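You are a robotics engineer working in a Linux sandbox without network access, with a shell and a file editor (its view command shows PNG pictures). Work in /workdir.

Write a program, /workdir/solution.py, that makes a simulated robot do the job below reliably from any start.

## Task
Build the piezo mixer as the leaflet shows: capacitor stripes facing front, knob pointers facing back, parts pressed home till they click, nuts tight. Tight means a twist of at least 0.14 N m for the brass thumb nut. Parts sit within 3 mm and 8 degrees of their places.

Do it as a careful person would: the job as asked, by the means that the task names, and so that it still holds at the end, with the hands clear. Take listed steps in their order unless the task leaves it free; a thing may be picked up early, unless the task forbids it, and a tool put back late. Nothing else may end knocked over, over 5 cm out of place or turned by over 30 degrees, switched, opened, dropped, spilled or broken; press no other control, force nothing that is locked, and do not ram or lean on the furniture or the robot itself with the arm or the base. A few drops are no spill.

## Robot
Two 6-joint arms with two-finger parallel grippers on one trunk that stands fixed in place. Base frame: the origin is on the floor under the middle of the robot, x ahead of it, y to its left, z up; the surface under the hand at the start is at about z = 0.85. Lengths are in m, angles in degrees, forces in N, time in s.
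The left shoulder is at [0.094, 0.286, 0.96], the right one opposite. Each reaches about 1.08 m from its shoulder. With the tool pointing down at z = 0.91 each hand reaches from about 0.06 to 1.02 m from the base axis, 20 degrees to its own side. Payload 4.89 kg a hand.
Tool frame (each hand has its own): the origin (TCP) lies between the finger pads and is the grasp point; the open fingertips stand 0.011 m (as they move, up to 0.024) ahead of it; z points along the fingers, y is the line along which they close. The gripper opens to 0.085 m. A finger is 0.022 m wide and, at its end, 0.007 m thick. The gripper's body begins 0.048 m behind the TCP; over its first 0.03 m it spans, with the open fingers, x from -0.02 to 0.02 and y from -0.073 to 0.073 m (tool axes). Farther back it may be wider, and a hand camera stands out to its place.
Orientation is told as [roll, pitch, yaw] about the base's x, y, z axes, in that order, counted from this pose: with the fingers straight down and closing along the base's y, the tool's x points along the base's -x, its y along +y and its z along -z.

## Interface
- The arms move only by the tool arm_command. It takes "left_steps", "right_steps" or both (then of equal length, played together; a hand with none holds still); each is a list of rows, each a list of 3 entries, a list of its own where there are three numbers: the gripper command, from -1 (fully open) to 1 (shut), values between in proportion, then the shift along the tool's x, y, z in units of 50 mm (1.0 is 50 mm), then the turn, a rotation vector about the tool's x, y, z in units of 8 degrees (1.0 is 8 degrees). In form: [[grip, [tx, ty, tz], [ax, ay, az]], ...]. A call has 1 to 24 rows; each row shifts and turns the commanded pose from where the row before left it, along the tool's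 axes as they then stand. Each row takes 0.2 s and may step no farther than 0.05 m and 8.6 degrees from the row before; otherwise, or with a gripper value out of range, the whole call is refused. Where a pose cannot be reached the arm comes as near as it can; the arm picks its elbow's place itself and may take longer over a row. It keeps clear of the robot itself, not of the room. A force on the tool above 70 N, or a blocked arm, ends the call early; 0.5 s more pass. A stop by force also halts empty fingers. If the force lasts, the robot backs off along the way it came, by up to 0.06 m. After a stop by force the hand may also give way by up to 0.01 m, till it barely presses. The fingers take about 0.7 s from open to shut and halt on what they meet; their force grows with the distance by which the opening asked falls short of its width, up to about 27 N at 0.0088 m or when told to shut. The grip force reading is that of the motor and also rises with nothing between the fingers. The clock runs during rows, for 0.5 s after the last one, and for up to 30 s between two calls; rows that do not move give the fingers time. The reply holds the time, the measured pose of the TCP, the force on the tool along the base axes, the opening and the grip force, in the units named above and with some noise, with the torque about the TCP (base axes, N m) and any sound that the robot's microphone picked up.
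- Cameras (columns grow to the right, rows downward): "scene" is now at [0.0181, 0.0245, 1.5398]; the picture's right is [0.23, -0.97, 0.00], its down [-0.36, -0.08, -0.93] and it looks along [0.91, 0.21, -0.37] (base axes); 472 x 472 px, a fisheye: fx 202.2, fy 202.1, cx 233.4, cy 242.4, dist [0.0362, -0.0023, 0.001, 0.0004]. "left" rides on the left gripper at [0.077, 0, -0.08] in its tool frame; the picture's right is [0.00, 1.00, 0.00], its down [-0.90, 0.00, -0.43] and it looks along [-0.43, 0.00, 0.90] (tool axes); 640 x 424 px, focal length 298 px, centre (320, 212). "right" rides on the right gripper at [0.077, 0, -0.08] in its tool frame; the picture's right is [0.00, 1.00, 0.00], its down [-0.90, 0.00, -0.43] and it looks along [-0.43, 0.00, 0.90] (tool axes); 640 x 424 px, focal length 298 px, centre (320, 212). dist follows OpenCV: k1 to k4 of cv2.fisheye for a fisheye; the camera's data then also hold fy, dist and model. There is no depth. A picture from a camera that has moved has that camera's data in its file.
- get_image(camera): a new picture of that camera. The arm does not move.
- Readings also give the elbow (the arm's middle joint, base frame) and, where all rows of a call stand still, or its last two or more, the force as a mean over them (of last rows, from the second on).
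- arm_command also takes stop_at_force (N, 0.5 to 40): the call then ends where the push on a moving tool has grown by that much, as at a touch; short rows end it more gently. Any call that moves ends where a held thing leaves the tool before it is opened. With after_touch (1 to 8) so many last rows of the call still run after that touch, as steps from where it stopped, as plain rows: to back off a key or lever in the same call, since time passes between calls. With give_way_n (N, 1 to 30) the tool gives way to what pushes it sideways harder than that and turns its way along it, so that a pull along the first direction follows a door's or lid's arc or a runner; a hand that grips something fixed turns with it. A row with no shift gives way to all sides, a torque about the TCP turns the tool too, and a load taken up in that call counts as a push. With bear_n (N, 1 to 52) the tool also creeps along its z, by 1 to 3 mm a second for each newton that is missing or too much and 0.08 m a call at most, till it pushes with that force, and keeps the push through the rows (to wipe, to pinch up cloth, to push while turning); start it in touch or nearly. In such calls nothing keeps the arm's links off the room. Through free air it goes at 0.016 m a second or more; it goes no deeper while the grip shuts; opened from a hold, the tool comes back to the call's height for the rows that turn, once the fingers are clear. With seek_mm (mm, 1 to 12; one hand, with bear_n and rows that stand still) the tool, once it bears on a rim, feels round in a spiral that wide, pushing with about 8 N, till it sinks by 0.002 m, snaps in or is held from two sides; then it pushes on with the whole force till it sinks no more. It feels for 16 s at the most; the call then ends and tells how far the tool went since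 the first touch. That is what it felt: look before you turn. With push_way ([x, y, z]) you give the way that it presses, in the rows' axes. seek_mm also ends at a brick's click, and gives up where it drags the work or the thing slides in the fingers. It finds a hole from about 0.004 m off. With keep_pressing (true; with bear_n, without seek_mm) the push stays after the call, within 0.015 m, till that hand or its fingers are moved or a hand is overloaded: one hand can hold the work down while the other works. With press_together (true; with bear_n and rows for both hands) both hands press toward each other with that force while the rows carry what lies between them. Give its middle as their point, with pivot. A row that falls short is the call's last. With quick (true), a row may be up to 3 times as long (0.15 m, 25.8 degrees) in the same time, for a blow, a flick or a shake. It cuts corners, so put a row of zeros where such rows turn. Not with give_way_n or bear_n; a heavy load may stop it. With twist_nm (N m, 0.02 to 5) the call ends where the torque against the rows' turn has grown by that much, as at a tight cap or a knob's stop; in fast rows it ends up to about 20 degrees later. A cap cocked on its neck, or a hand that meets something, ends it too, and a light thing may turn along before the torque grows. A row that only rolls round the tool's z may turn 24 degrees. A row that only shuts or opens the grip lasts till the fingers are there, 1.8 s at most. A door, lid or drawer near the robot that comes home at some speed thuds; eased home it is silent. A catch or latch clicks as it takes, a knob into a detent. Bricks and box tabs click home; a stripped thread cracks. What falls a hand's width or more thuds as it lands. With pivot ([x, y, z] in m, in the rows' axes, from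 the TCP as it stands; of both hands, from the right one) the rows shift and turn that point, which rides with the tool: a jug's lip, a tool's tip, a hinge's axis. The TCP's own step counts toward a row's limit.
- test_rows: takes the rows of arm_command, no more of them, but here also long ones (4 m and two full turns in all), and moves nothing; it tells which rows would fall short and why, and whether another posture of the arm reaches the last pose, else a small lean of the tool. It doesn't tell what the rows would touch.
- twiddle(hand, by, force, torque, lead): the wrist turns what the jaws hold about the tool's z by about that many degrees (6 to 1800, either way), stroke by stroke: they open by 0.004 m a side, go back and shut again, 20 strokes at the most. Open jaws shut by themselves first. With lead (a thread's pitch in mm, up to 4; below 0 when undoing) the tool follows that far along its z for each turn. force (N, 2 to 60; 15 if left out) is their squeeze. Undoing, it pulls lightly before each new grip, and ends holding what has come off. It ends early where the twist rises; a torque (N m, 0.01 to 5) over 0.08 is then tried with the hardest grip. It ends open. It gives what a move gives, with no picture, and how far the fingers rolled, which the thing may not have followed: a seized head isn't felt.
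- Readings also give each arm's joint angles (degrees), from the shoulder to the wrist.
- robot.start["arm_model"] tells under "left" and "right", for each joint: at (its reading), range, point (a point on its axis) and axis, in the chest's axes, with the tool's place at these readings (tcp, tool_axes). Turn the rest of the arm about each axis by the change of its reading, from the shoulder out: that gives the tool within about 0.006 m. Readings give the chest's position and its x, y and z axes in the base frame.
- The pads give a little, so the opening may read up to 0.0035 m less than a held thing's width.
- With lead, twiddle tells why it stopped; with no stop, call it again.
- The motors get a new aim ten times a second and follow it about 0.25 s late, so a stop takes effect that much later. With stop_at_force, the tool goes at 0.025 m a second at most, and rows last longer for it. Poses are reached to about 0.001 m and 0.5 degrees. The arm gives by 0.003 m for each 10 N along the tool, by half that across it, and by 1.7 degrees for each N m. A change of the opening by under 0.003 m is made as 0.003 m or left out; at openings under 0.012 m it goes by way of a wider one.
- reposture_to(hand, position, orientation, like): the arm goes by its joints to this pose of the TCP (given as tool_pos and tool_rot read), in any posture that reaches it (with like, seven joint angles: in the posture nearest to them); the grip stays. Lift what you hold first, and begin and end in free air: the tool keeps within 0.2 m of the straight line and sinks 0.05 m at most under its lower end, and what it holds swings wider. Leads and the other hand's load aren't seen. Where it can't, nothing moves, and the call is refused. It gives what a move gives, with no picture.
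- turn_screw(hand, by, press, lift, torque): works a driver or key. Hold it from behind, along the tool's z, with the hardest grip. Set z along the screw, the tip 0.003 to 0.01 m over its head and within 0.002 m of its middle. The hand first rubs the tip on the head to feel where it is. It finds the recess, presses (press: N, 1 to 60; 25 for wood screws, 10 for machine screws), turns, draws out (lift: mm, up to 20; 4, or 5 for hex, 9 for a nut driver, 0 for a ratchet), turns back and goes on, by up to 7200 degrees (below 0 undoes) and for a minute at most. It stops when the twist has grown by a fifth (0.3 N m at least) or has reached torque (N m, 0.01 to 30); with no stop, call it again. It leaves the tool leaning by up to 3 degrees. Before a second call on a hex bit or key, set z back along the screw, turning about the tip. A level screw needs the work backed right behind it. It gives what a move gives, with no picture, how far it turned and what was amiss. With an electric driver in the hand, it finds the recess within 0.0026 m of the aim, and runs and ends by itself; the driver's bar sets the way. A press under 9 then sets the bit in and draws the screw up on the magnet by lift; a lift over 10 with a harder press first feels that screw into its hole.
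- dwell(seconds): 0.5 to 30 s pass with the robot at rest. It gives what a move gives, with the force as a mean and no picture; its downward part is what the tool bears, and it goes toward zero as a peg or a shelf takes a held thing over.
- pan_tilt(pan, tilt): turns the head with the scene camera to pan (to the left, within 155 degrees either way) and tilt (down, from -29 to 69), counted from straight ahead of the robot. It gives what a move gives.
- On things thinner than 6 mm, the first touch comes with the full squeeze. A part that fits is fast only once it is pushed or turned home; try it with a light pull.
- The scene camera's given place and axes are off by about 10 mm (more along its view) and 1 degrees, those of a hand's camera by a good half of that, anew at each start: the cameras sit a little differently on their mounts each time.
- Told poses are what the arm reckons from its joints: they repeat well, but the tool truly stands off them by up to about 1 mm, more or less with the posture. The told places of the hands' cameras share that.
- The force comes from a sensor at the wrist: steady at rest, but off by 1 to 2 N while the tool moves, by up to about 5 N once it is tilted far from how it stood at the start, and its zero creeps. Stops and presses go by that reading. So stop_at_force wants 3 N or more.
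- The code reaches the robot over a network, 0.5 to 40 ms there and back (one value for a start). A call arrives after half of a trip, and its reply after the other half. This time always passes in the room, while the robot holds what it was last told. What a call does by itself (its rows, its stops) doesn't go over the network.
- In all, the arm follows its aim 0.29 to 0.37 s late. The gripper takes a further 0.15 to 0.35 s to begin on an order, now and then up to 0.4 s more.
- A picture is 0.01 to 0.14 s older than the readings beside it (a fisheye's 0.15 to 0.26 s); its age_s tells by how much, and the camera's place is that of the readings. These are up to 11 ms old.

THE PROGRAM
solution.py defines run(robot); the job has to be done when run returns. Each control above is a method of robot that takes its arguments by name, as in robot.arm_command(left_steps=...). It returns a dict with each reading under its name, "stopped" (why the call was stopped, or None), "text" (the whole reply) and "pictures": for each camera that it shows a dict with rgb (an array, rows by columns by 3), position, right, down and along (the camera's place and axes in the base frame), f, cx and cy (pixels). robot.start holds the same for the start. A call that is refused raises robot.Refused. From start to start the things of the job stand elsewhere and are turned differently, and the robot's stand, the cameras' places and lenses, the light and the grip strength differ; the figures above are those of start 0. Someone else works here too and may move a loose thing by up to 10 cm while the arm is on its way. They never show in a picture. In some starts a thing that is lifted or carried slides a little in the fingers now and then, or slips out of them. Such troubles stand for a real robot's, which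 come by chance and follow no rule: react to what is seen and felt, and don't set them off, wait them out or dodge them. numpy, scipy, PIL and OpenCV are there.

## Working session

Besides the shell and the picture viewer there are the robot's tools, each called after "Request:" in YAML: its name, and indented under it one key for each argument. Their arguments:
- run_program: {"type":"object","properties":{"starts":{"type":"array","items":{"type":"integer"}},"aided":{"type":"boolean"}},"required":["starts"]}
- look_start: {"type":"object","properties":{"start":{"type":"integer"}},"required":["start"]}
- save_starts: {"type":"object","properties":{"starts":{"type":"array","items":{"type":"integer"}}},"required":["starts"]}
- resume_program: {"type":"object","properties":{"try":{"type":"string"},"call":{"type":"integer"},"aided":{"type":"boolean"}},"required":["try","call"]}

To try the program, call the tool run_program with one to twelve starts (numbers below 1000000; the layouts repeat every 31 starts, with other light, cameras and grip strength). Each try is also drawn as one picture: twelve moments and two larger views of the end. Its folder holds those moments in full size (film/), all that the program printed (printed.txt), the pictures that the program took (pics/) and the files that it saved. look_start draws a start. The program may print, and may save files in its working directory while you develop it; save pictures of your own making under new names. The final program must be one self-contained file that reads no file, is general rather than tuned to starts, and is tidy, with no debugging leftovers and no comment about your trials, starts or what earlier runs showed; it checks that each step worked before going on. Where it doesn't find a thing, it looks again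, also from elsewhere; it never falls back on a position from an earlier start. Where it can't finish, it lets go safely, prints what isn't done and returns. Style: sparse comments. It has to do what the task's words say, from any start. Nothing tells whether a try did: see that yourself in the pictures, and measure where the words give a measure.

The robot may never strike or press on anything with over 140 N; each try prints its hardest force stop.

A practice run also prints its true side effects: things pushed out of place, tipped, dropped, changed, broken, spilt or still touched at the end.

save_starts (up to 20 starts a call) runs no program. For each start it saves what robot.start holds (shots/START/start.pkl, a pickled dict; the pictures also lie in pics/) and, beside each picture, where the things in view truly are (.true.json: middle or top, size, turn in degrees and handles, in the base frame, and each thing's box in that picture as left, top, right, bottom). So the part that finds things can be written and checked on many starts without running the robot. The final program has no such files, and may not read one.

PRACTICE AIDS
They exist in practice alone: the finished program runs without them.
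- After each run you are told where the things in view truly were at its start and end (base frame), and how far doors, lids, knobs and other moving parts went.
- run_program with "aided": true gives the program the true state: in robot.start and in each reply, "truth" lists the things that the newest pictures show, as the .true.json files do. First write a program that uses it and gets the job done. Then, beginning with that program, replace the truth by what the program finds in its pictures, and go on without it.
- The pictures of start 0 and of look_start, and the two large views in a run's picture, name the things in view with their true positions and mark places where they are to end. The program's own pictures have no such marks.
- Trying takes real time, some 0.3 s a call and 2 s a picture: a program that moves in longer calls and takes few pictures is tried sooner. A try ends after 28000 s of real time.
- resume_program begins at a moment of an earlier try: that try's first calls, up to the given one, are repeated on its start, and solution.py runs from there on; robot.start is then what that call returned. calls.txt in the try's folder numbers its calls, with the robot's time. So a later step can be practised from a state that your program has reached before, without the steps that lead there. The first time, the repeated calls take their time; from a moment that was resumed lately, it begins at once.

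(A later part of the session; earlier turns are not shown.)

```bash
cd /workdir && export OMP_NUM_THREADS=1 PYTHONPATH=/workdir:$PYTHONPATH && python sm.py 016; wc -l src/*
```

```text
10 [255s] pan: L1.4 !!#23 the panel slipped out of the fingers!! L0.8 82s | nut: L0.8 !!#59 the nut slipped out of the fingers!! L0.8 !!#73 the nut slipped out of the fingers!! L2.3
13 [355s] bat: L2.3~ !!#22 the battery slipped out of the fingers!! R1.3 !!#37 the battery slipped out of the fingers!! L1.0 !!#52 the battery slipped out of the fingers!! L5.8~ !!#70 the battery slipped out of the fingers!! L0.9 slid sk 166s | mod: L0.6 !!#108 the module slipped out of the fingers!! L3.2~ !!#127 the module slipped out of the fingers!! L0.5 slid !!#142 the module slipped out of the fingers!! L0.3 doubt-red L0.2 slid !!#161 the module slipped out of the fingers!! L7.6~ L0.2 slid sk
14 [569s] cap: L4.5~ !!#28 the capacitor slipped out of the fingers!! R0.4L4.3 !!#53 the capacitor slipped out of the fingers!! R0.3L5.7 !!#76 the capacitor slipped out of the fingers!! L2.2 !!#98 the capacitor slipped out of the fingers!! L5.9~ R0.2L4.4 sk noclick slid tapF !!#174 the capacitor didn't click home!! tapT 345s | yelc: R3.4L5.7 !!#198 the yellow card slipped out of the fingers!! R0.7L6.5 !!#215 the yellow card slipped out of the fingers!! R0.6L6.5 !!#232 the yellow card slipped out of the fingers!! R0.5L6.5 !!#249 the yellow card slipped out of the fingers!! R2.2L6.5 sk
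15 [198s] redk: R0.2 !!#46 the red knob slipped out of the fingers!! L0.0 y0.2 57s | blak: R0.4 !!#84 the black knob slipped out of the fingers!! L2.2 y-2.7
   124 src/10_kin.py
    74 src/15_colour.py
   153 src/20_shape.py
   119 src/25_parts.py
   196 src/30_fit.py
   213 src/40_find.py
   189 src/45_bench.py
    93 src/50_room.py
   121 src/55_grasp.py
   101 src/60_arm.py
    56 src/65_kinds.py
    91 src/70_route.py
   473 src/80_job.py
  2003 total
```

```bash
cd /workdir && cat src/80_job.py
```

```text
CRUISE = TABLE + 0.095
WRIST_SWEEP = 166


class Job:
    def __init__(self, robot):
        self.robot, self.steps = robot, leaflet_steps()
        self.arms = self.left, self.right = Arm(robot, "left"), Arm(robot, "right")
        self.mixer = Thing("chassis", Form(chassis_solids(), "board", 9))
        parts = [Thing(kind.name, kind.form) for kind, _ in self.steps]
        self.bench = Bench([self.mixer, Thing("rack", Form(rack_solids(), "pink", 7)), *parts])
        self.kinds = {kind.form: kind for kind, _ in self.steps}
        self.target = self.entered = None

    def survey(self):
        for arm in self.arms:
            arm.calibrate()
        views = [self.left.view(self.robot.start["pictures"]["left"])]
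        wall = mat_edges(views)[3]
        for arm, y in ((self.right, wall - 0.63), (self.left, wall - 0.27)):
            for x, lean in ((0.36, 0), (0.72, 15), (0.58, 0)):
                arm.move(pose((x, y, TABLE + 0.28), rot(EY, -lean) @ DOWN), 0.045)
                views.append(arm.look())
            if arm is self.right:
                arm.move(self.parking(arm), 0.045)
        self.bench.measure(views)
        self.bench.find(views)

    def parking(self, arm):
        return pose((0.35, -0.38, TABLE + 0.23) if arm is self.right else (0.4, min(0.38, self.bench.wall - 0.22), TABLE + 0.5), DOWN)

    def use(self, arm):
        """Takes the other arm out of the way."""
        other = self.right if arm is self.left else self.left
        if gap_between(other.tool, self.parking(other))[0] > 0.02:
            self.travel(other, self.parking(other))

    def aloft(self, arm, tool):
        """The pose straight above a tool pose at which hand and load clear everything, as far as the arm reaches."""
        points = np.concatenate([*hand_points(20, 20), *([arm.load_points()] if arm.load else [])])
        lifts = np.linspace(0, max(0, CRUISE - apply(tool, points)[:, 2].min()), 12)
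        tools = shifted(np.tile(tool, (12, 1, 1)), lifts[:, None] * EZ)
        return tools[max(1, np.cumprod(joints_for(arm.side, tools)[1]).sum()) - 1]

    def rise(self, arm, **options):
        top = self.aloft(arm, arm.tool)
        if gap_between(top, arm.tool)[0] > 5 * MM and not arm.move(top, **options):
            raise Trouble("the hand was held back")

    def travel(self, arm, goal):
        self.rise(arm)
        relief = self.bench.relief(*(a.load for a in self.arms))
        way = relief.transit(arm.side, arm.joints, joints_for(arm.side, goal)[0][0], arm.opening, arm.load_points())
        if way is None and all(gap_between(end, self.parking(arm))[0] > 0.02 for end in (arm.tool, goal)):
            self.travel(arm, self.parking(arm))
            return self.travel(arm, goal)
        if way is None:
            raise Trouble("there is no free way for the arm")
        arrived = arm.follow(way)
        distance, angle = gap_between(arm.tool, goal)
        if not arrived or distance > 0.01 or angle > 3:
            raise Trouble("the arm didn't get to its goal")

    def view_of(self, point, distance, way=-EZ, unlike=None):
        """A picture of a point from a distance, looking nearly along way, from another side than the view unlike."""
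        turns = np.array([rot(EZ, yaw) @ rot(EY, lean) @ DOWN for yaw in range(0, 360, 20) for lean in (20, 5, -10, -25)])
        tools = np.array([pose(point - turn @ apply(LENS, (0, -0.2 * distance, distance)), turn) for turn in turns])
        relief, sight = self.bench.relief(*(arm.load for arm in self.arms)), unit(point - (tools @ LENS)[:, :3, 3])
        new = sight @ unit(point - unlike.camera[:3, 3]) < 0.75 if unlike else True
        options = []
        for arm in self.arms:
            q, cost = posture(arm.side, tools, 0)
            cost = cost + np.abs(q - arm.joints).max(1) / 60 + (arm is self.right) - 10 * sight @ way
            usable = new & relief.arm_clear(arm.side, q) & (relief.headroom(tools, 0.085, arm.load_points()) > 0.025)
            options += [(c, arm, tool) for c, tool in zip(np.where(usable, cost, np.inf), tools)]
        cost, arm, tool = min(options, key=lambda option: option[0])
        if not np.isfinite(cost):
            return None
        self.use(arm)
        self.rise(arm)
        if not arm.load:
            arm.set_opening(0.085)
        self.travel(arm, tool)
        return arm.look()

    def search(self, thing):
        """Looks for a thing where it was last seen, then all over the mat."""
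        bench = self.bench
        points = [] if thing.last_seen is None else [np.r_[thing.last_seen[:2], TABLE]] * 2
        points += [np.array([x, y, TABLE]) for x in np.linspace(bench.front + 0.12, bench.foot - 0.08, 3)
                   for y in np.linspace(bench.wall - 0.13, bench.right + 0.13, 3)]
        view = None
        for point in points:
            if thing.pose is None and (view := self.view_of(point, 0.3, unlike=view) or self.view_of(point, 0.3)):
                bench.review(view)
                bench.find([view])
        if thing.pose is None:
            raise Trouble(f"the {thing.name} can't be found")

    def inspect(self, thing):
        """Looks closely at a thing and its neighbours from two sides, at the ends of one that lies."""
        point, views = thing.middle, []
        for end in (1, -1):
            way = unit(end * thing.pose[:3, 2] * (1, 1, 0) - EZ)
            views += filter(None, [self.view_of(point, 0.17, way, views[0] if views else None)])
        near = {t: t.pose for t in self.bench.things
                if t.pose is not None and not t.form.large and np.linalg.norm(t.middle - point) < 0.06}
        if views:
            for other in near:
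                other.lose()
            self.bench.find(views)
        for other, old in near.items():
            if other.pose is None and other is not thing:
                other.pose = old
            other.inspected = other.pose is not None

    def planner(self, thing, kind, seat):
        return Planner(self.arms, self.bench, kind, thing, [self.mixer.pose @ seat @ turn for turn in kind.turns])

    def plan(self, kind, seat):
        """A part of a kind, its next carries, and whether they end in the seat."""
        bench = self.bench
        things = [t for t in bench.things if t.form is kind.form and t.pose is not None]
        things = [t for t in things if self.mixer.form.shape.depth(apply(inv(self.mixer.pose), t.middle)) < 0.02] or things
        planners = {thing: self.planner(thing, kind, seat) for thing in things}
        thing, route = min(((t, planners[t].finish(t.pose)) for t in things), key=lambda option: price(option[1]))
        for limit in (3.5, price(route) - 1) if price(route) > 4.5 else ():
            for other in things:
                if carry := planners[other].stop_over(limit):
                    return other, [carry], False
        if route:
            return thing, route, True
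        neighbours = [t for t in bench.things if t.pose is not None and not t.form.large and t not in things
                      and any(np.linalg.norm(t.middle - thing.middle) < 0.06 for thing in things)]
        for other in things + neighbours:
            if carry := self.planner(other, self.kinds[other.form], seat).fetch():
                return other, [carry], False
        self.target = things[0] if things else None
        raise Trouble(f"there is no way to take the {kind.name}")

    def pick(self, thing, carry):
        """Takes a thing from the table; false if it doesn't lie as planned."""
        arm, planned, opening = carry.arm, thing.pose, carry.width + 2 * FINGER_GAP
        self.use(arm)
        self.rise(arm)
        arm.set_opening(opening)
        self.travel(arm, self.aloft(arm, planned @ carry.grasp))
        for back, mm, degrees in ((0.035, 3, 8), (0.01, 1.5, 3)):
            view = arm.look()
            self.bench.review(view, thing)
            if not self.bench.track(thing, [view], mm, degrees):
                self.bench.find([view])
                return False
            tool = thing.pose @ carry.grasp
            distance, angle = gap_between(tool, planned @ carry.grasp)
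            if distance > 0.01 or angle > 12 or not self.bench.relief(thing).room_for(tool[None], opening, carry.width, 1)[0]:
                return False
            way_in = unit(EZ - tool[2, 1] * tool[:3, 1])
            if not arm.move(shifted(tool, back * way_in), stop_at_force=8):
                raise Trouble("the hand met something on its way down")
        if not arm.move(tool, 3 * MM, stop_at_force=6) and gap_between(arm.tool, tool)[0] > 2.5 * MM:
            raise Trouble(f"the fingers didn't get round the {thing.name}")
        arm.grasp(thing, carry)
        thing.home = thing.pose
        if not carry.loose:
            self.track_load(arm)
        self.rise(arm)
        return True

    def track_load(self, arm):
        view = arm.look()
        self.bench.track_held(arm.load, view)
        arm.held = inv(arm.tool) @ arm.load.pose
        return view

    def put_down(self, arm, end, loose):
        """Lowers the load till it touches the table, lets go and sees how it lies."""
        thing = arm.load
        self.travel(arm, self.aloft(arm, end @ inv(arm.held)))
        if not loose:
            self.track_load(arm)
        tool = end @ inv(arm.held)
        if arm.move(shifted(tool, 0.012 * EZ), stop_at_force=6):
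            arm.move(shifted(tool, -0.012 * EZ), 2 * MM, stop_at_force=4)
        arm.release(FINGER_GAP)
        arm.follow([], rest=5)
        self.rise(arm)
        thing.lose()
        self.bench.find([arm.look()])
        self.search(thing)

    def hand_over(self, kind, seat, give, take):
        """Passes the load to the other hand; gives that hand's carry."""
        giver, taker, thing = give.arm, take.arm, give.arm.load
        self.travel(giver, give.end @ inv(giver.held))
        self.track_load(giver)
        taker.set_opening(take.width + 0.014)
        self.travel(taker, thing.pose @ take.grasp @ pose(-0.06 * EZ))
        planner, views = self.planner(thing, kind, seat), []
        for back in (0.06, 0.025):
            views.append(taker.look())
            for view in views:
                view.hands[1:] = [(finger_shape(round(giver.opening / MM)), thing.pose @ inv(giver.held))]
            self.bench.show(views, thing)
            play = np.array([2.5, 2.5, 0.5, 0.5, 0.5, 0.5, 4 * thing.form.spin]) / len(views)
            T, found = refit(views, thing.form, thing.pose, play, views[-1].camera[:3, :3], any_spin=True)
            dbg("  offered", DIFF(thing.pose, T), f"f{found:.2f} l{likeness(views, thing.form, T)[0]:.2f}", ERR(thing, T))
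            grasp = inv(T) @ shifted(giver.tool, T[:3, 3] - apply(giver.tool, giver.held[:3, 3]))
            take = planner.take_over(taker, T, grasp, give.width)
            if not take or quality(views, thing.form, T, found) < 0.45:
                raise Trouble(f"the {thing.name} can't be taken over as it is held")
            thing.pose, giver.held = T, inv(grasp)
            for distance in (back, back - 0.025):
                if not taker.move(T @ take.grasp @ pose(-distance * EZ), stop_at_force=6):
                    raise Trouble(f"the second hand didn't get round the {thing.name}")
        taker.grasp(thing, take)
        giver.release(7 * MM)
        giver.move(giver.tool @ pose(-0.06 * EZ), stop_at_force=8)
        thing.pose = taker.tool @ taker.held
        self.track_load(taker)
        self.use(taker)
        return take

    def line_up(self, arm, kind, seat):
        """Brings the load to just above its seat, steering by the pictures; false if the mixer isn't there."""
        thing = arm.load
        aside = pose(-0.035 * EX * thing.form.large)
        self.travel(arm, self.aloft(arm, self.mixer.pose @ seat @ inv(arm.held) @ aside))
        for height, play in ((7 * MM, 3), (2 * MM, 1)):
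            view = self.track_load(arm)
            if not self.bench.track(self.mixer, [view], play, play / 2):
                self.bench.find([view])
                return False
            seen, _ = refit([view], self.mixer.form, self.mixer.pose, np.array([0.7, 0.7, 1, 0.3, 0.3, 0.3, 0]))
            tool = pose((seen @ seat)[:3, 3], (self.mixer.pose @ seat)[:3, :3]) @ inv(arm.held)
            above = shifted(tool, (kind.rim + height) * EZ)
            if not joints_for(arm.side, [tool, above])[1].all():
                raise Trouble(f"the seat of the {thing.name} is out of reach")
            if gap_between(above, shifted(arm.tool, (above[2, 3] - arm.tool[2, 3]) * EZ))[0] > 3 * MM:
                arm.move(shifted(above, (arm.tool[2, 3] - above[2, 3]) * EZ), stop_at_force=6)
            if not arm.move(above, stop_at_force=6) and arm.tool[2, 3] > above[2, 3] + 0.012:
                raise Trouble(f"the {thing.name} met something above its seat")
        if not arm.stopped:
            arm.settle(above)
        return True

    def offset(self, thing, seat):
        """How far a part is beside and above its seat, and by how many degrees it leans."""
        T = inv(self.mixer.pose @ seat) @ thing.pose
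        return np.linalg.norm(T[:2, 3]), T[2, 3], math.degrees(math.acos(min(1, T[2, 2])))

    def insert(self, arm, kind, seat):
        for attempt, twist in enumerate((0, 0, 5, -5)):
            self.search(self.mixer)
            if self.line_up(arm, kind, seat @ pose(R=rot(EZ, twist * (kind.name == "capacitor")))):
                if self.push(arm, kind, seat, feel=attempt > 0):
                    return
                self.rise(arm, stop_at_force=15)
        raise Trouble(f"the {kind.name} didn't find its seat")

    def push(self, arm, kind, seat, feel):
        """Presses a lined-up part in, feeling for the hole if it stops on the rim; false if it didn't go in."""
        thing, arm.clicked = arm.load, False
        force = min(kind.force, 0.82 * arm.squeeze)
        arm.move(shifted(arm.tool, -(kind.rim + 4 * MM) * EZ), 2 * MM, stop_at_force=5)
        dbg("  touched", DIFF(self.mixer.pose @ seat, thing.pose), ERR(thing))
        if self.offset(thing, seat)[1] > kind.rim - 2 * MM or feel and kind.name != "panel":
            arm.press(force, seek_mm=4)
        else:
            arm.press(force, rest=10)
        dbg("  pressed", arm.clicked, DIFF(self.mixer.pose @ seat, thing.pose), ERR(thing))
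        if kind.name == "nut":
            return self.start_thread(arm)
        if kind.name == "panel":
            return self.offset(thing, seat)[1] < 2.5 * MM
        if arm.clicked or not self.bench.track(self.mixer, [self.track_load(arm)], 3, 1.5):
            return arm.clicked
        beside, above, lean = self.offset(thing, seat)
        return beside < 3 * MM and lean < 8 and above < kind.rim - 1.2 * MM

    def start_thread(self, arm):
        """Turns a nut onto its stud as far as the wrist goes; true if it then resists a light pull."""
        arm.press(4, rest=2)
        arm.swivel(arm.load.pose[:3, 3], -WRIST_SWEEP - SIDE[arm.side] * arm.joints[5], 8, bear_n=4, twist_nm=0.1)
        return not arm.move(shifted(arm.tool, 5 * MM * EZ), MM, stop_at_force=4)

    def tighten(self, arm, thing, seat):
        """Runs a nut down in long strokes, then twists it tight."""
        grip = np.r_[thing.pose[:2, 3], (self.mixer.pose @ seat)[2, 3] + 4.1 * MM + finger_reach(arm.width)]
        for _ in range(12):
            if not arm.move(pose(grip, rot(EZ, rotvec(arm.tool[:3, :3] @ DOWN)[2]) @ DOWN), stop_at_force=12):
                raise Trouble("the fingers didn't get round the nut")
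            arm.roll(-WRIST_SWEEP + SIDE[arm.side] * arm.joints[5])
            arm.jaws(0)
            if abs(arm.opening - arm.width) > 3 * MM:
                raise Trouble("the fingers didn't close on the nut as expected")
            free = arm.roll(2 * WRIST_SWEEP, twist_nm=0.1)
            dbg("  stroke", free, arm.joints[5], ERR(thing, self.mixer.pose @ seat))
            if not free:
                arm.read(self.robot.twiddle(hand=arm.side, by=90, torque=0.2))
                arm.set_opening(arm.opening)
                if "torque" in arm.stopped:
                    arm.clicked = True
                    return
            arm.release()
        raise Trouble("the nut didn't come tight")

    def tap(self, arm, thing, seat):
        """Pushes a part home with the shut fingertips."""
        turn, top = arm.tool[:3, :3], apply(self.mixer.pose @ seat, thing.form.shape.outer[:, 2].max() * EZ)
        corner = np.array([-6 * MM * np.clip(20 * turn[2, 0], -1, 1), 0, finger_reach(0) - 5 * MM])
        tool = pose(top + 5 * MM * EZ - turn @ corner, turn)
        arm.move(shifted(arm.tool, (tool[2, 3] - arm.tool[2, 3] + 0.016) * EZ), stop_at_force=8)
        arm.jaws(0)
        arm.move(shifted(tool, 0.012 * EZ), stop_at_force=6)
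        arm.move(shifted(tool, -0.012 * EZ), 1.5 * MM, stop_at_force=36)
        dbg("  tapped", arm.clicked, (arm.tool[2, 3] - tool[2, 3]) / MM)
        arm.clicked |= abs(arm.tool[2, 3] - tool[2, 3]) < 1.2 * MM
        if not arm.clicked:
            raise Trouble(f"the {thing.name} didn't click home")

    def aim(self, arm, thing, seat, tool):
        """Grips a seated knob again and turns its pointer to the back."""
        turn = rotvec((self.mixer.pose @ seat @ inv(thing.pose))[:3, :3])[2]
        arm.set_opening(arm.width + 2 * RELEASE_GAP)
        if arm.move(shifted(tool, 0.02 * EZ), stop_at_force=8) and arm.move(tool, 3 * MM, stop_at_force=6):
            arm.jaws(0)
            arm.swivel(thing.pose[:3, 3], turn, 2, twist_nm=0.25)
            arm.release()

    def sits(self, arm, thing, seat):
        """Lifts the hand off a part and sees how it sits in its seat; false if it isn't there."""
        form = thing.form
        if self.aloft(arm, arm.tool)[2, 3] > arm.tool[2, 3] + 0.02:
            arm.move(shifted(arm.tool, 0.025 * EZ), stop_at_force=8)
        arm.set_opening(0.085)
        self.rise(arm)
        view = arm.look()
        thing.pose, thing.level = self.mixer.pose @ seat, True
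        if not form.large and not self.bench.track(self.mixer, [view], 3, 1.5):
            self.search(self.mixer)
        self.bench.show([view], thing)
        play = np.array([1, 1, 2, 0, 0, 0.5 * form.yaw, 5 * form.spin])
        thing.pose, found = refit([view], form, self.mixer.pose @ seat, play, any_spin=True)
        dbg("  seated", thing.name, DIFF(self.mixer.pose @ seat, thing.pose), f"f{found:.2f} l{likeness([view], form, thing.pose)[0]:.2f}", ERR(thing))
        return quality([view], form, thing.pose, found) > 0.35

    def secure(self, kind, again):
        """Drives home and checks the part that was let go in its seat, which from then on is part of the mixer."""
        arm, thing, seat, tool = self.entered
        if again:
            self.use(arm)
            self.travel(arm, self.aloft(arm, tool))
        there = not again or self.sits(arm, thing, seat)
        if there and kind.name == "nut":
            arm.set_opening(arm.width + 2 * RELEASE_GAP)
            self.tighten(arm, thing, seat)
        elif there and kind.name != "panel" and (again or not arm.clicked):
            self.tap(arm, thing, seat)
        if not (there and self.sits(arm, thing, seat) or arm.clicked):
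            self.entered = None
            thing.lose()
            raise Trouble(f"the {thing.name} isn't in its seat")
        if self.offset(thing, seat)[1] > 2.5 * MM and not again:
            raise Trouble(f"the {thing.name} stands too high")
        for _ in range(3 * kind.name.endswith("knob")):
            if gap_between(self.mixer.pose @ seat, thing.pose)[1] > 3.5:
                self.aim(arm, thing, seat, tool)
                self.sits(arm, thing, seat)
        self.entered = None
        self.bench.things.remove(thing)
        solids = self.mixer.form.shape.solids + [solid.moved(seat) for solid in thing.form.shape.solids]
        self.mixer.form = Form(solids, "grey" if any(s.paint == "grey" for s in solids) else "board", 9)

    def advance(self, kind, seat):
        """Takes a part one leg of its way; true once it has been let go in its seat."""
        bench, parts = self.bench, [t for t in self.bench.things if t.form is kind.form]
        self.search(self.mixer)
        for thing in parts:
            if thing.last_seen is not None or all(t.pose is None for t in parts):
                self.search(thing)
        for thing in parts:
            if thing.pose is not None and not thing.form.large and not thing.inspected and any(
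                    t.pose is not None and t.askew and np.linalg.norm(t.middle - thing.middle) < 0.05 for t in bench.things):
                self.inspect(thing)
        if all(t.pose is None for t in parts):
            return False
        thing, route, final = self.plan(kind, seat)
        self.target, arm = thing, route[-1].arm
        dbg("plan", thing.name, final, [(c.arm.side, round(c.cost, 1), np.r_[c.grasp[:3, 3] / MM, c.grasp[:3, 2] * 10]) for c in route])
        if not self.pick(thing, route[0]):
            return False
        if not final:
            self.put_down(arm, route[0].end, route[0].loose)
            return False
        carry = self.hand_over(kind, seat, *route) if len(route) == 2 else route[0]
        seat = min((seat @ turn for turn in kind.turns), key=lambda s: self.seat_cost(arm, kind, s, carry.end))
        self.insert(arm, kind, seat)
        arm.release()
        self.entered = arm, thing, seat, arm.tool
        return True

    def seat_cost(self, arm, kind, seat, planned):
        if kind.name != "nut":
            return gap_between(self.mixer.pose @ seat, planned)[1]
        q, fine = joints_for(arm.side, self.mixer.pose @ seat @ inv(arm.held))
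        return -SIDE[arm.side] * q[0, 5] if fine[0] and abs(q[0, 5]) < WRIST_SWEEP else np.inf

    def recover(self):
        """Lets go safely of whatever a hand holds, and takes both hands up."""
        for arm in self.arms:
            if arm.load and arm.opening < arm.width / 4:
                arm.load.lose()
                arm.load = None
        for arm in sorted(self.arms, key=lambda arm: arm.load is not None):
            thing = arm.load
            if not thing:
                if arm.grip > 0.99 and arm.opening > 5 * MM:
                    arm.jaws(arm.opening + 2 * RELEASE_GAP)
                arm.move(arm.tool @ pose(-0.02 * EZ), stop_at_force=10)
                self.rise(arm, stop_at_force=15)
                continue
            self.use(arm)
            self.rise(arm, stop_at_force=12)
            spot = self.bench.free_spots(self.bench.relief(thing))[0]
            end = thing.form.rested(shifted(thing.pose, spot - thing.middle)[None])[0]
            self.put_down(arm, thing.home if thing.form.large else end, True)
        thing = self.target
        if not self.entered and thing in self.bench.things and thing.pose is not None and not thing.form.large:
            self.inspect(thing)

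    def let_go(self):
        """Sets down whatever a hand still holds, right where it is."""
        for arm in self.arms:
            if arm.load:
                arm.load = None
                arm.move(shifted(arm.tool, (TABLE - arm.tool[2, 3]) * EZ), 5 * MM, stop_at_force=4)
                arm.release(FINGER_GAP)
                arm.move(shifted(arm.tool, 0.08 * EZ), stop_at_force=15)

    def fit(self, kind, seat):
        troubles = []
        for _ in range(20):
            try:
                if troubles and troubles[-1]:
                    self.recover()
                again = bool(self.entered)
                if again or self.advance(kind, seat):
                    return self.secure(kind, again)
                troubles.append(None)
            except (Trouble, self.robot.Refused) as trouble:
                dbg("TROUBLE", trouble)
                troubles.append(trouble)
                if sum(map(bool, troubles)) > 6:
                    raise Trouble(trouble) from trouble
        raise Trouble(f"the {kind.name} didn't get into its seat")


def run(robot):
    job, done = Job(robot), 0
    try:
        job.survey()
        for kind, seat in job.steps:
            dbg("=====", kind.name, CHECKPOINT(job, done))
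            job.fit(kind, seat)
            done += 1
        for arm in job.arms:
            job.use(arm)
    except (Trouble, robot.Refused) as trouble:
        print(f"Stopped: {trouble}. Not done:", ", ".join(kind.name for kind, _ in job.steps[done:]))
        job.let_go()
```

```bash
cd /workdir && cat build.py sm.py sh.sh; cat exp/logged.py; ls runs/016*
```

```text
import sys,glob,pickle,numpy as np
# build.py final | debug [start=steps ...]   (steps as np.r_ takes them; other starts do all)
mode=sys.argv[1]
src=''.join(open(f).read() for f in sorted(glob.glob('/workdir/src/*.py')))
if mode=='final':
    src=''.join(l for l in src.splitlines(True) if not l.lstrip().startswith('dbg('))
else:
    plans=[]
    for a in sys.argv[2:]:
        starts,steps=a.split('=');steps,_,drops=steps.partition('/')
        for s in starts.split(','):
            st=pickle.load(open(f'/workdir/shots/{int(s)%31}/start.pkl','rb'))
            plans.append(([float(x) for x in (*st['left_tool_pos'],*st['right_tool_pos'])],(eval(f'np.r_[{steps}]').tolist(),eval(f'np.r_[{drops or 0}]').tolist())))
    src+=open('/workdir/exp/logged.py').read()+f'\nPLANS = {plans}\n\nrun = logged(run)\n'
compile(src,'s','exec');open('/workdir/solution.py','w').write(src);print(len(src.splitlines()),'lines')
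"sm.py runprefix : one-paragraph summary of each debug run"
import sys,glob,re
for d in sorted(glob.glob(f'/workdir/runs/{sys.argv[1]}*'),key=lambda d:int(d.split('start')[1])):
    out=[];cur=None;t=0
    for l in open(d+'/out.txt'):
        m=re.match(r'#(\d+) t([\d.]+)',l)
        if m: n,t=m[1],float(m[2])
        if l.startswith('====='):
            if cur is not None: cur.append(f'{t-t0:.0f}s')
            w=l.split()[1:-2];cur=[w[0][:3]+(w[1][0] if len(w)>1 else '')+':'];out.append(cur);t0=t
        elif cur is None: continue
        elif l.startswith('plan'): cur.append(''.join(x[0].upper()+y for x,y in re.findall(r"'(left|right)', (?:np.float64\()?([\d.]+)",l))+('' if 'True' in l else '~'))
        elif l.startswith('TROUBLE'): cur.append(f'!!#{n} {l[8:].strip()}!!')
        elif l.startswith('  SLID'): cur.append('slid')
        elif l.startswith('DOUBT'): cur.append('doubt-'+l.split()[1])
        elif l.startswith('  pressed') and 'False' in l and cur[0][:3] not in('nut','pan'): cur.append('noclick')
        elif l.startswith('  tapped'): cur.append('tap'+l.split()[1][0])
        elif l.startswith('  seated') and 'knob' in l: cur.append('y'+re.search(r'(-?[\d.]+) *\] f',l)[1])
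        elif l.startswith('Traceback'): cur.append('CRASH')
        elif 'seek_mm' in l: cur.append('sk')
    print(d.split('start')[1],f'[{t:.0f}s]',' | '.join(' '.join(c) for c in out if len(c)>3 or len(c[1])>8 or not c[-1][:-1].isdigit() or int(c[-1][:-1])>110 or c[0][:3]=='nut' and int(c[-1][:-1])>95))
#!/bin/bash
# sh.sh run [from-regex] [lines] : compact log, without plain moves and pictures
f=$(ls -d runs/$1*|head -1)/out.txt
sed -n "/${2:-=====}/,\$p" $f | grep -vE "^#[0-9]+ pic" | grep -E "^[^#]|stopped|heard|went|twiddle${ALL:+|.}" | sed -E "s/'left_steps'/L/; s/'right_steps'/R/; s/'stop_at_force'/sf/; s/stopped in row ([0-9]+) \((left|right) hand\): the force on the tool changed by as much as was asked/STOP@\1/; s/; the commanded pose.*//; s/np.float64//g; s/the (left|right) tool went since the first touch/went/; s/stopped in row [0-9]+ \([a-z]+ hand\)://; s/it sank and bears again, or is held from two sides/SANK/; s/ r[0-9.]+ //; s/array//g; s/-0\. /0 /g; s/\. / /g; s/\.\]/]/g; s/ +/ /g; s/\[ /[/g; s/capacitor/cap/" | cut -c1-${W:-200} | head -${3:-60}


import pickle as _pk, time as _tm, traceback as _tb
_OUT = open("out.txt", "w")
_LOG, _STATES, _TRACKS = [], [], []


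def dbg(*a):
    with np.printoptions(precision=1, suppress=True, linewidth=200):
        print(*(np.array(x) if isinstance(x, tuple) else x for x in a), file=_OUT, flush=True)


class Logged:
    def __init__(self, robot):
        self._r, self.start, self.Refused, self._n, self._p = robot, robot.start, robot.Refused, 0, 0
        self._limit = 1e9
        _LOG.append(("start", {}, robot.start))

    def __getattr__(self, name):
        def call(**k):
            t0 = _tm.time()
            _sabotage(self, k)
            r = getattr(self._r, name)(**k)
            r["real"] = _tm.time() - t0
            self._n += 1
            _LOG.append((name, k, r))
            opts = {a: (len(b) if a.endswith("steps") else b) for a, b in k.items() if a != "push_way"}
            if name == "get_image":
                dbg(f"#{self._n} pic", k["camera"], f"r{r['real']:.1f}")
                return r
            if r["time"] > self._limit:
                raise RuntimeError("out of time")
            s = k.get("hand") or ("left" if "left_steps" in k else "right")
            extra = [l for l in r["text"].split("\n") if not l.startswith(("time", "left_", "right_", "chest", "head", "hardest", "stops so", "left joints", "right joints"))]
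            if s + "_tool_pos" in r:
                dbg(f"#{self._n} t{r['time']} r{r['real']:.1f} {name if name != 'arm_command' else ''} {opts} p{r[s+'_tool_pos']} F{r[s+'_force']} w{r[s+'_gripper_width']*1000:.1f} g{r[s+'_gripper_force']}", *extra)
            return r
        return call


def logged(job):
    def run(robot):
        t = _tm.time(), _tm.process_time()
        try:
            job(Logged(robot))
        except Exception:
            dbg(_tb.format_exc()); print(_tb.format_exc()[-200:])
        _pk.dump(_LOG, open("log.pkl", "wb"))
        _pk.dump(_TRACKS, open("tracks.pkl", "wb"))
        with open("recs.pkl", "wb") as f:
            _Pickler(f).dump(_RECS)
        print("real", round(_tm.time() - t[0]), "cpu", round(_tm.process_time() - t[1]), "from", _tm.strftime("%X", _tm.gmtime(t[0])))
    return run


def DIFF(A, B, axes=np.eye(3)):
    return np.r_[axes.T @ (B[:3, 3] - A[:3, 3]) / MM, axes.T @ rotvec(B[:3, :3] @ A[:3, :3].T)]


def ERR(thing, T=None):
    T = thing.pose if T is None else T
    truth = next((r["truth"] for _, _, r in _LOG[::-1] if r.get("truth")), [])
    shape = thing.form.shape
    middle = apply(T, (0, 0, 0.037) if thing.name == "chassis" else shape.middle)
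    c = [t for t in truth if all(w in t["name"] for w in thing.name.split())]
    if not c:
        return "E-"
    t = min(c, key=lambda t: np.linalg.norm(t["centre"] - middle))
    _TRACKS.append((len(_LOG) - 1, thing.name, T, t))
    tilt = np.degrees(np.arccos(np.clip(T[2, 2], -1, 1)))
    v = -T[:3, 2] if t["tilt"] > 60 else T[:3, 0]
    period = 90 if thing.name == "module" else 180 if "card" in thing.name or t["tilt"] > 60 else 360
    yaw = (np.degrees(np.arctan2(v[1], v[0])) - t["yaw"] + period / 2) % period - period / 2
    return f"E{((middle - t['centre']) / MM).round(1)} tilt {tilt:.0f}/{t['tilt']} yaw {0 if thing.name == 'nut' else yaw:.1f}"


class _Pickler(_pk.Pickler):
    def persistent_id(self, o):
        if isinstance(o, (type, type(dbg))) and globals().get(o.__name__) is o:
            return o.__name__
        if isinstance(o, Logged):
            return "robot"


def CHECKPOINT(job, done):
    things = [(t.name, t.pose, t.level) for t in job.bench.things]
    if done == 0:
        with open("job.pkl", "wb") as f:
            _Pickler(f).dump(job)
    _STATES.append((len(_LOG) - 1, things))
    _pk.dump(_STATES, open("states.pkl", "wb"))
    return f"cpu {_tm.process_time():.0f}"


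_RECS = []


def _record(cls, name):
    inner = getattr(cls, name)

    def light(a, twin):
        if isinstance(a, View):
            return ("view", a.n, a.side, a.mount, a.tint, list(a.hands), a.tool)
        return [light(x, twin) for x in a] if isinstance(a, list) else twin.get(a, a) if isinstance(a, Thing) else a

    def outer(bench, *a):
        b = copy.copy(bench)
        twin = {t: copy.copy(t) for t in bench.things}
        b.things = list(twin.values())
        truth = next((r["truth"] for _, _, r in _LOG[::-1] if r.get("truth")), [])
        _RECS.append((len(_LOG) - 1, name, b, [light(x, twin) for x in a], truth))
        return inner(bench, *a)
    setattr(cls, name, outer)


for _name in ("track", "track_held", "find"):
    _record(Bench, _name)
_view, _job_fit, _job_init = Arm.view, Job.fit, Job.__init__


def _numbered(arm, picture):
    view = _view(arm, picture)
    view.n, view.side = (0 if picture is arm.robot.start["pictures"].get(arm.side) else len(_LOG) - 1), arm.side
    return view


def _some_steps(job, robot):
    _job_init(job, robot)
    key = np.r_[robot.start["left_tool_pos"], robot.start["right_tool_pos"]]
    steps, drops = next((steps for at, steps in PLANS if np.abs(key - at).max() < 0.002), (range(18), [0]))
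    job.steps = [job.steps[i] for i in steps]
    robot._job, robot._drops, robot._left = job, (drops * 18)[:len(steps)], 0
    robot._limit = 500 + 130 * len(job.steps) + 100 * sum(robot._drops)


def _fit(job, kind, seat):
    job.robot._left = job.robot._drops.pop(0)
    return _job_fit(job, kind, seat)


Job.fit = _fit
_CHAOS = np.random.default_rng()


def _sabotage(robot, k):
    for arm in robot._job.arms:
        rows = k.get(arm.side + "_steps")
        if robot._left and rows and arm.load and len(k) == 1 and len(rows) >= 5:
            robot._left -= 1
            n = int(_CHAOS.integers(len(rows) // 3, len(rows) - 1))
            grip = float(np.clip(1 - (arm.width + 0.012) / 0.0425, -1, 1))
            k[arm.side + "_steps"] = rows[:n] + [[grip, *r[1:]] for r in rows[n:n + 3]]
            dbg("SABOTAGE", n, len(rows))
            robot._r.arm_command(**k)
            robot._r.dwell(seconds=0.5)
            k[arm.side + "_steps"] = [[1.0, [0, 0, 0], [0, 0, 0]]]


Arm.view, Job.__init__ = _numbered, _some_steps
runs/016_start10:
calls.txt
film
film.png
job.pkl
log.pkl
out.txt
pics
printed.txt
recs.pkl
solution.py
states.pkl
tracks.pkl

runs/016_start13:
calls.txt
film
film.png
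job.pkl
log.pkl
out.txt
pics
printed.txt
recs.pkl
solution.py
states.pkl
tracks.pkl

runs/016_start14:
calls.txt
film
film.png
job.pkl
log.pkl
out.txt
pics
printed.txt
recs.pkl
solution.py
states.pkl
tracks.pkl

runs/016_start15:
calls.txt
film
film.png
job.pkl
log.pkl
out.txt
pics
printed.txt
recs.pkl
solution.py
states.pkl
tracks.pkl
```

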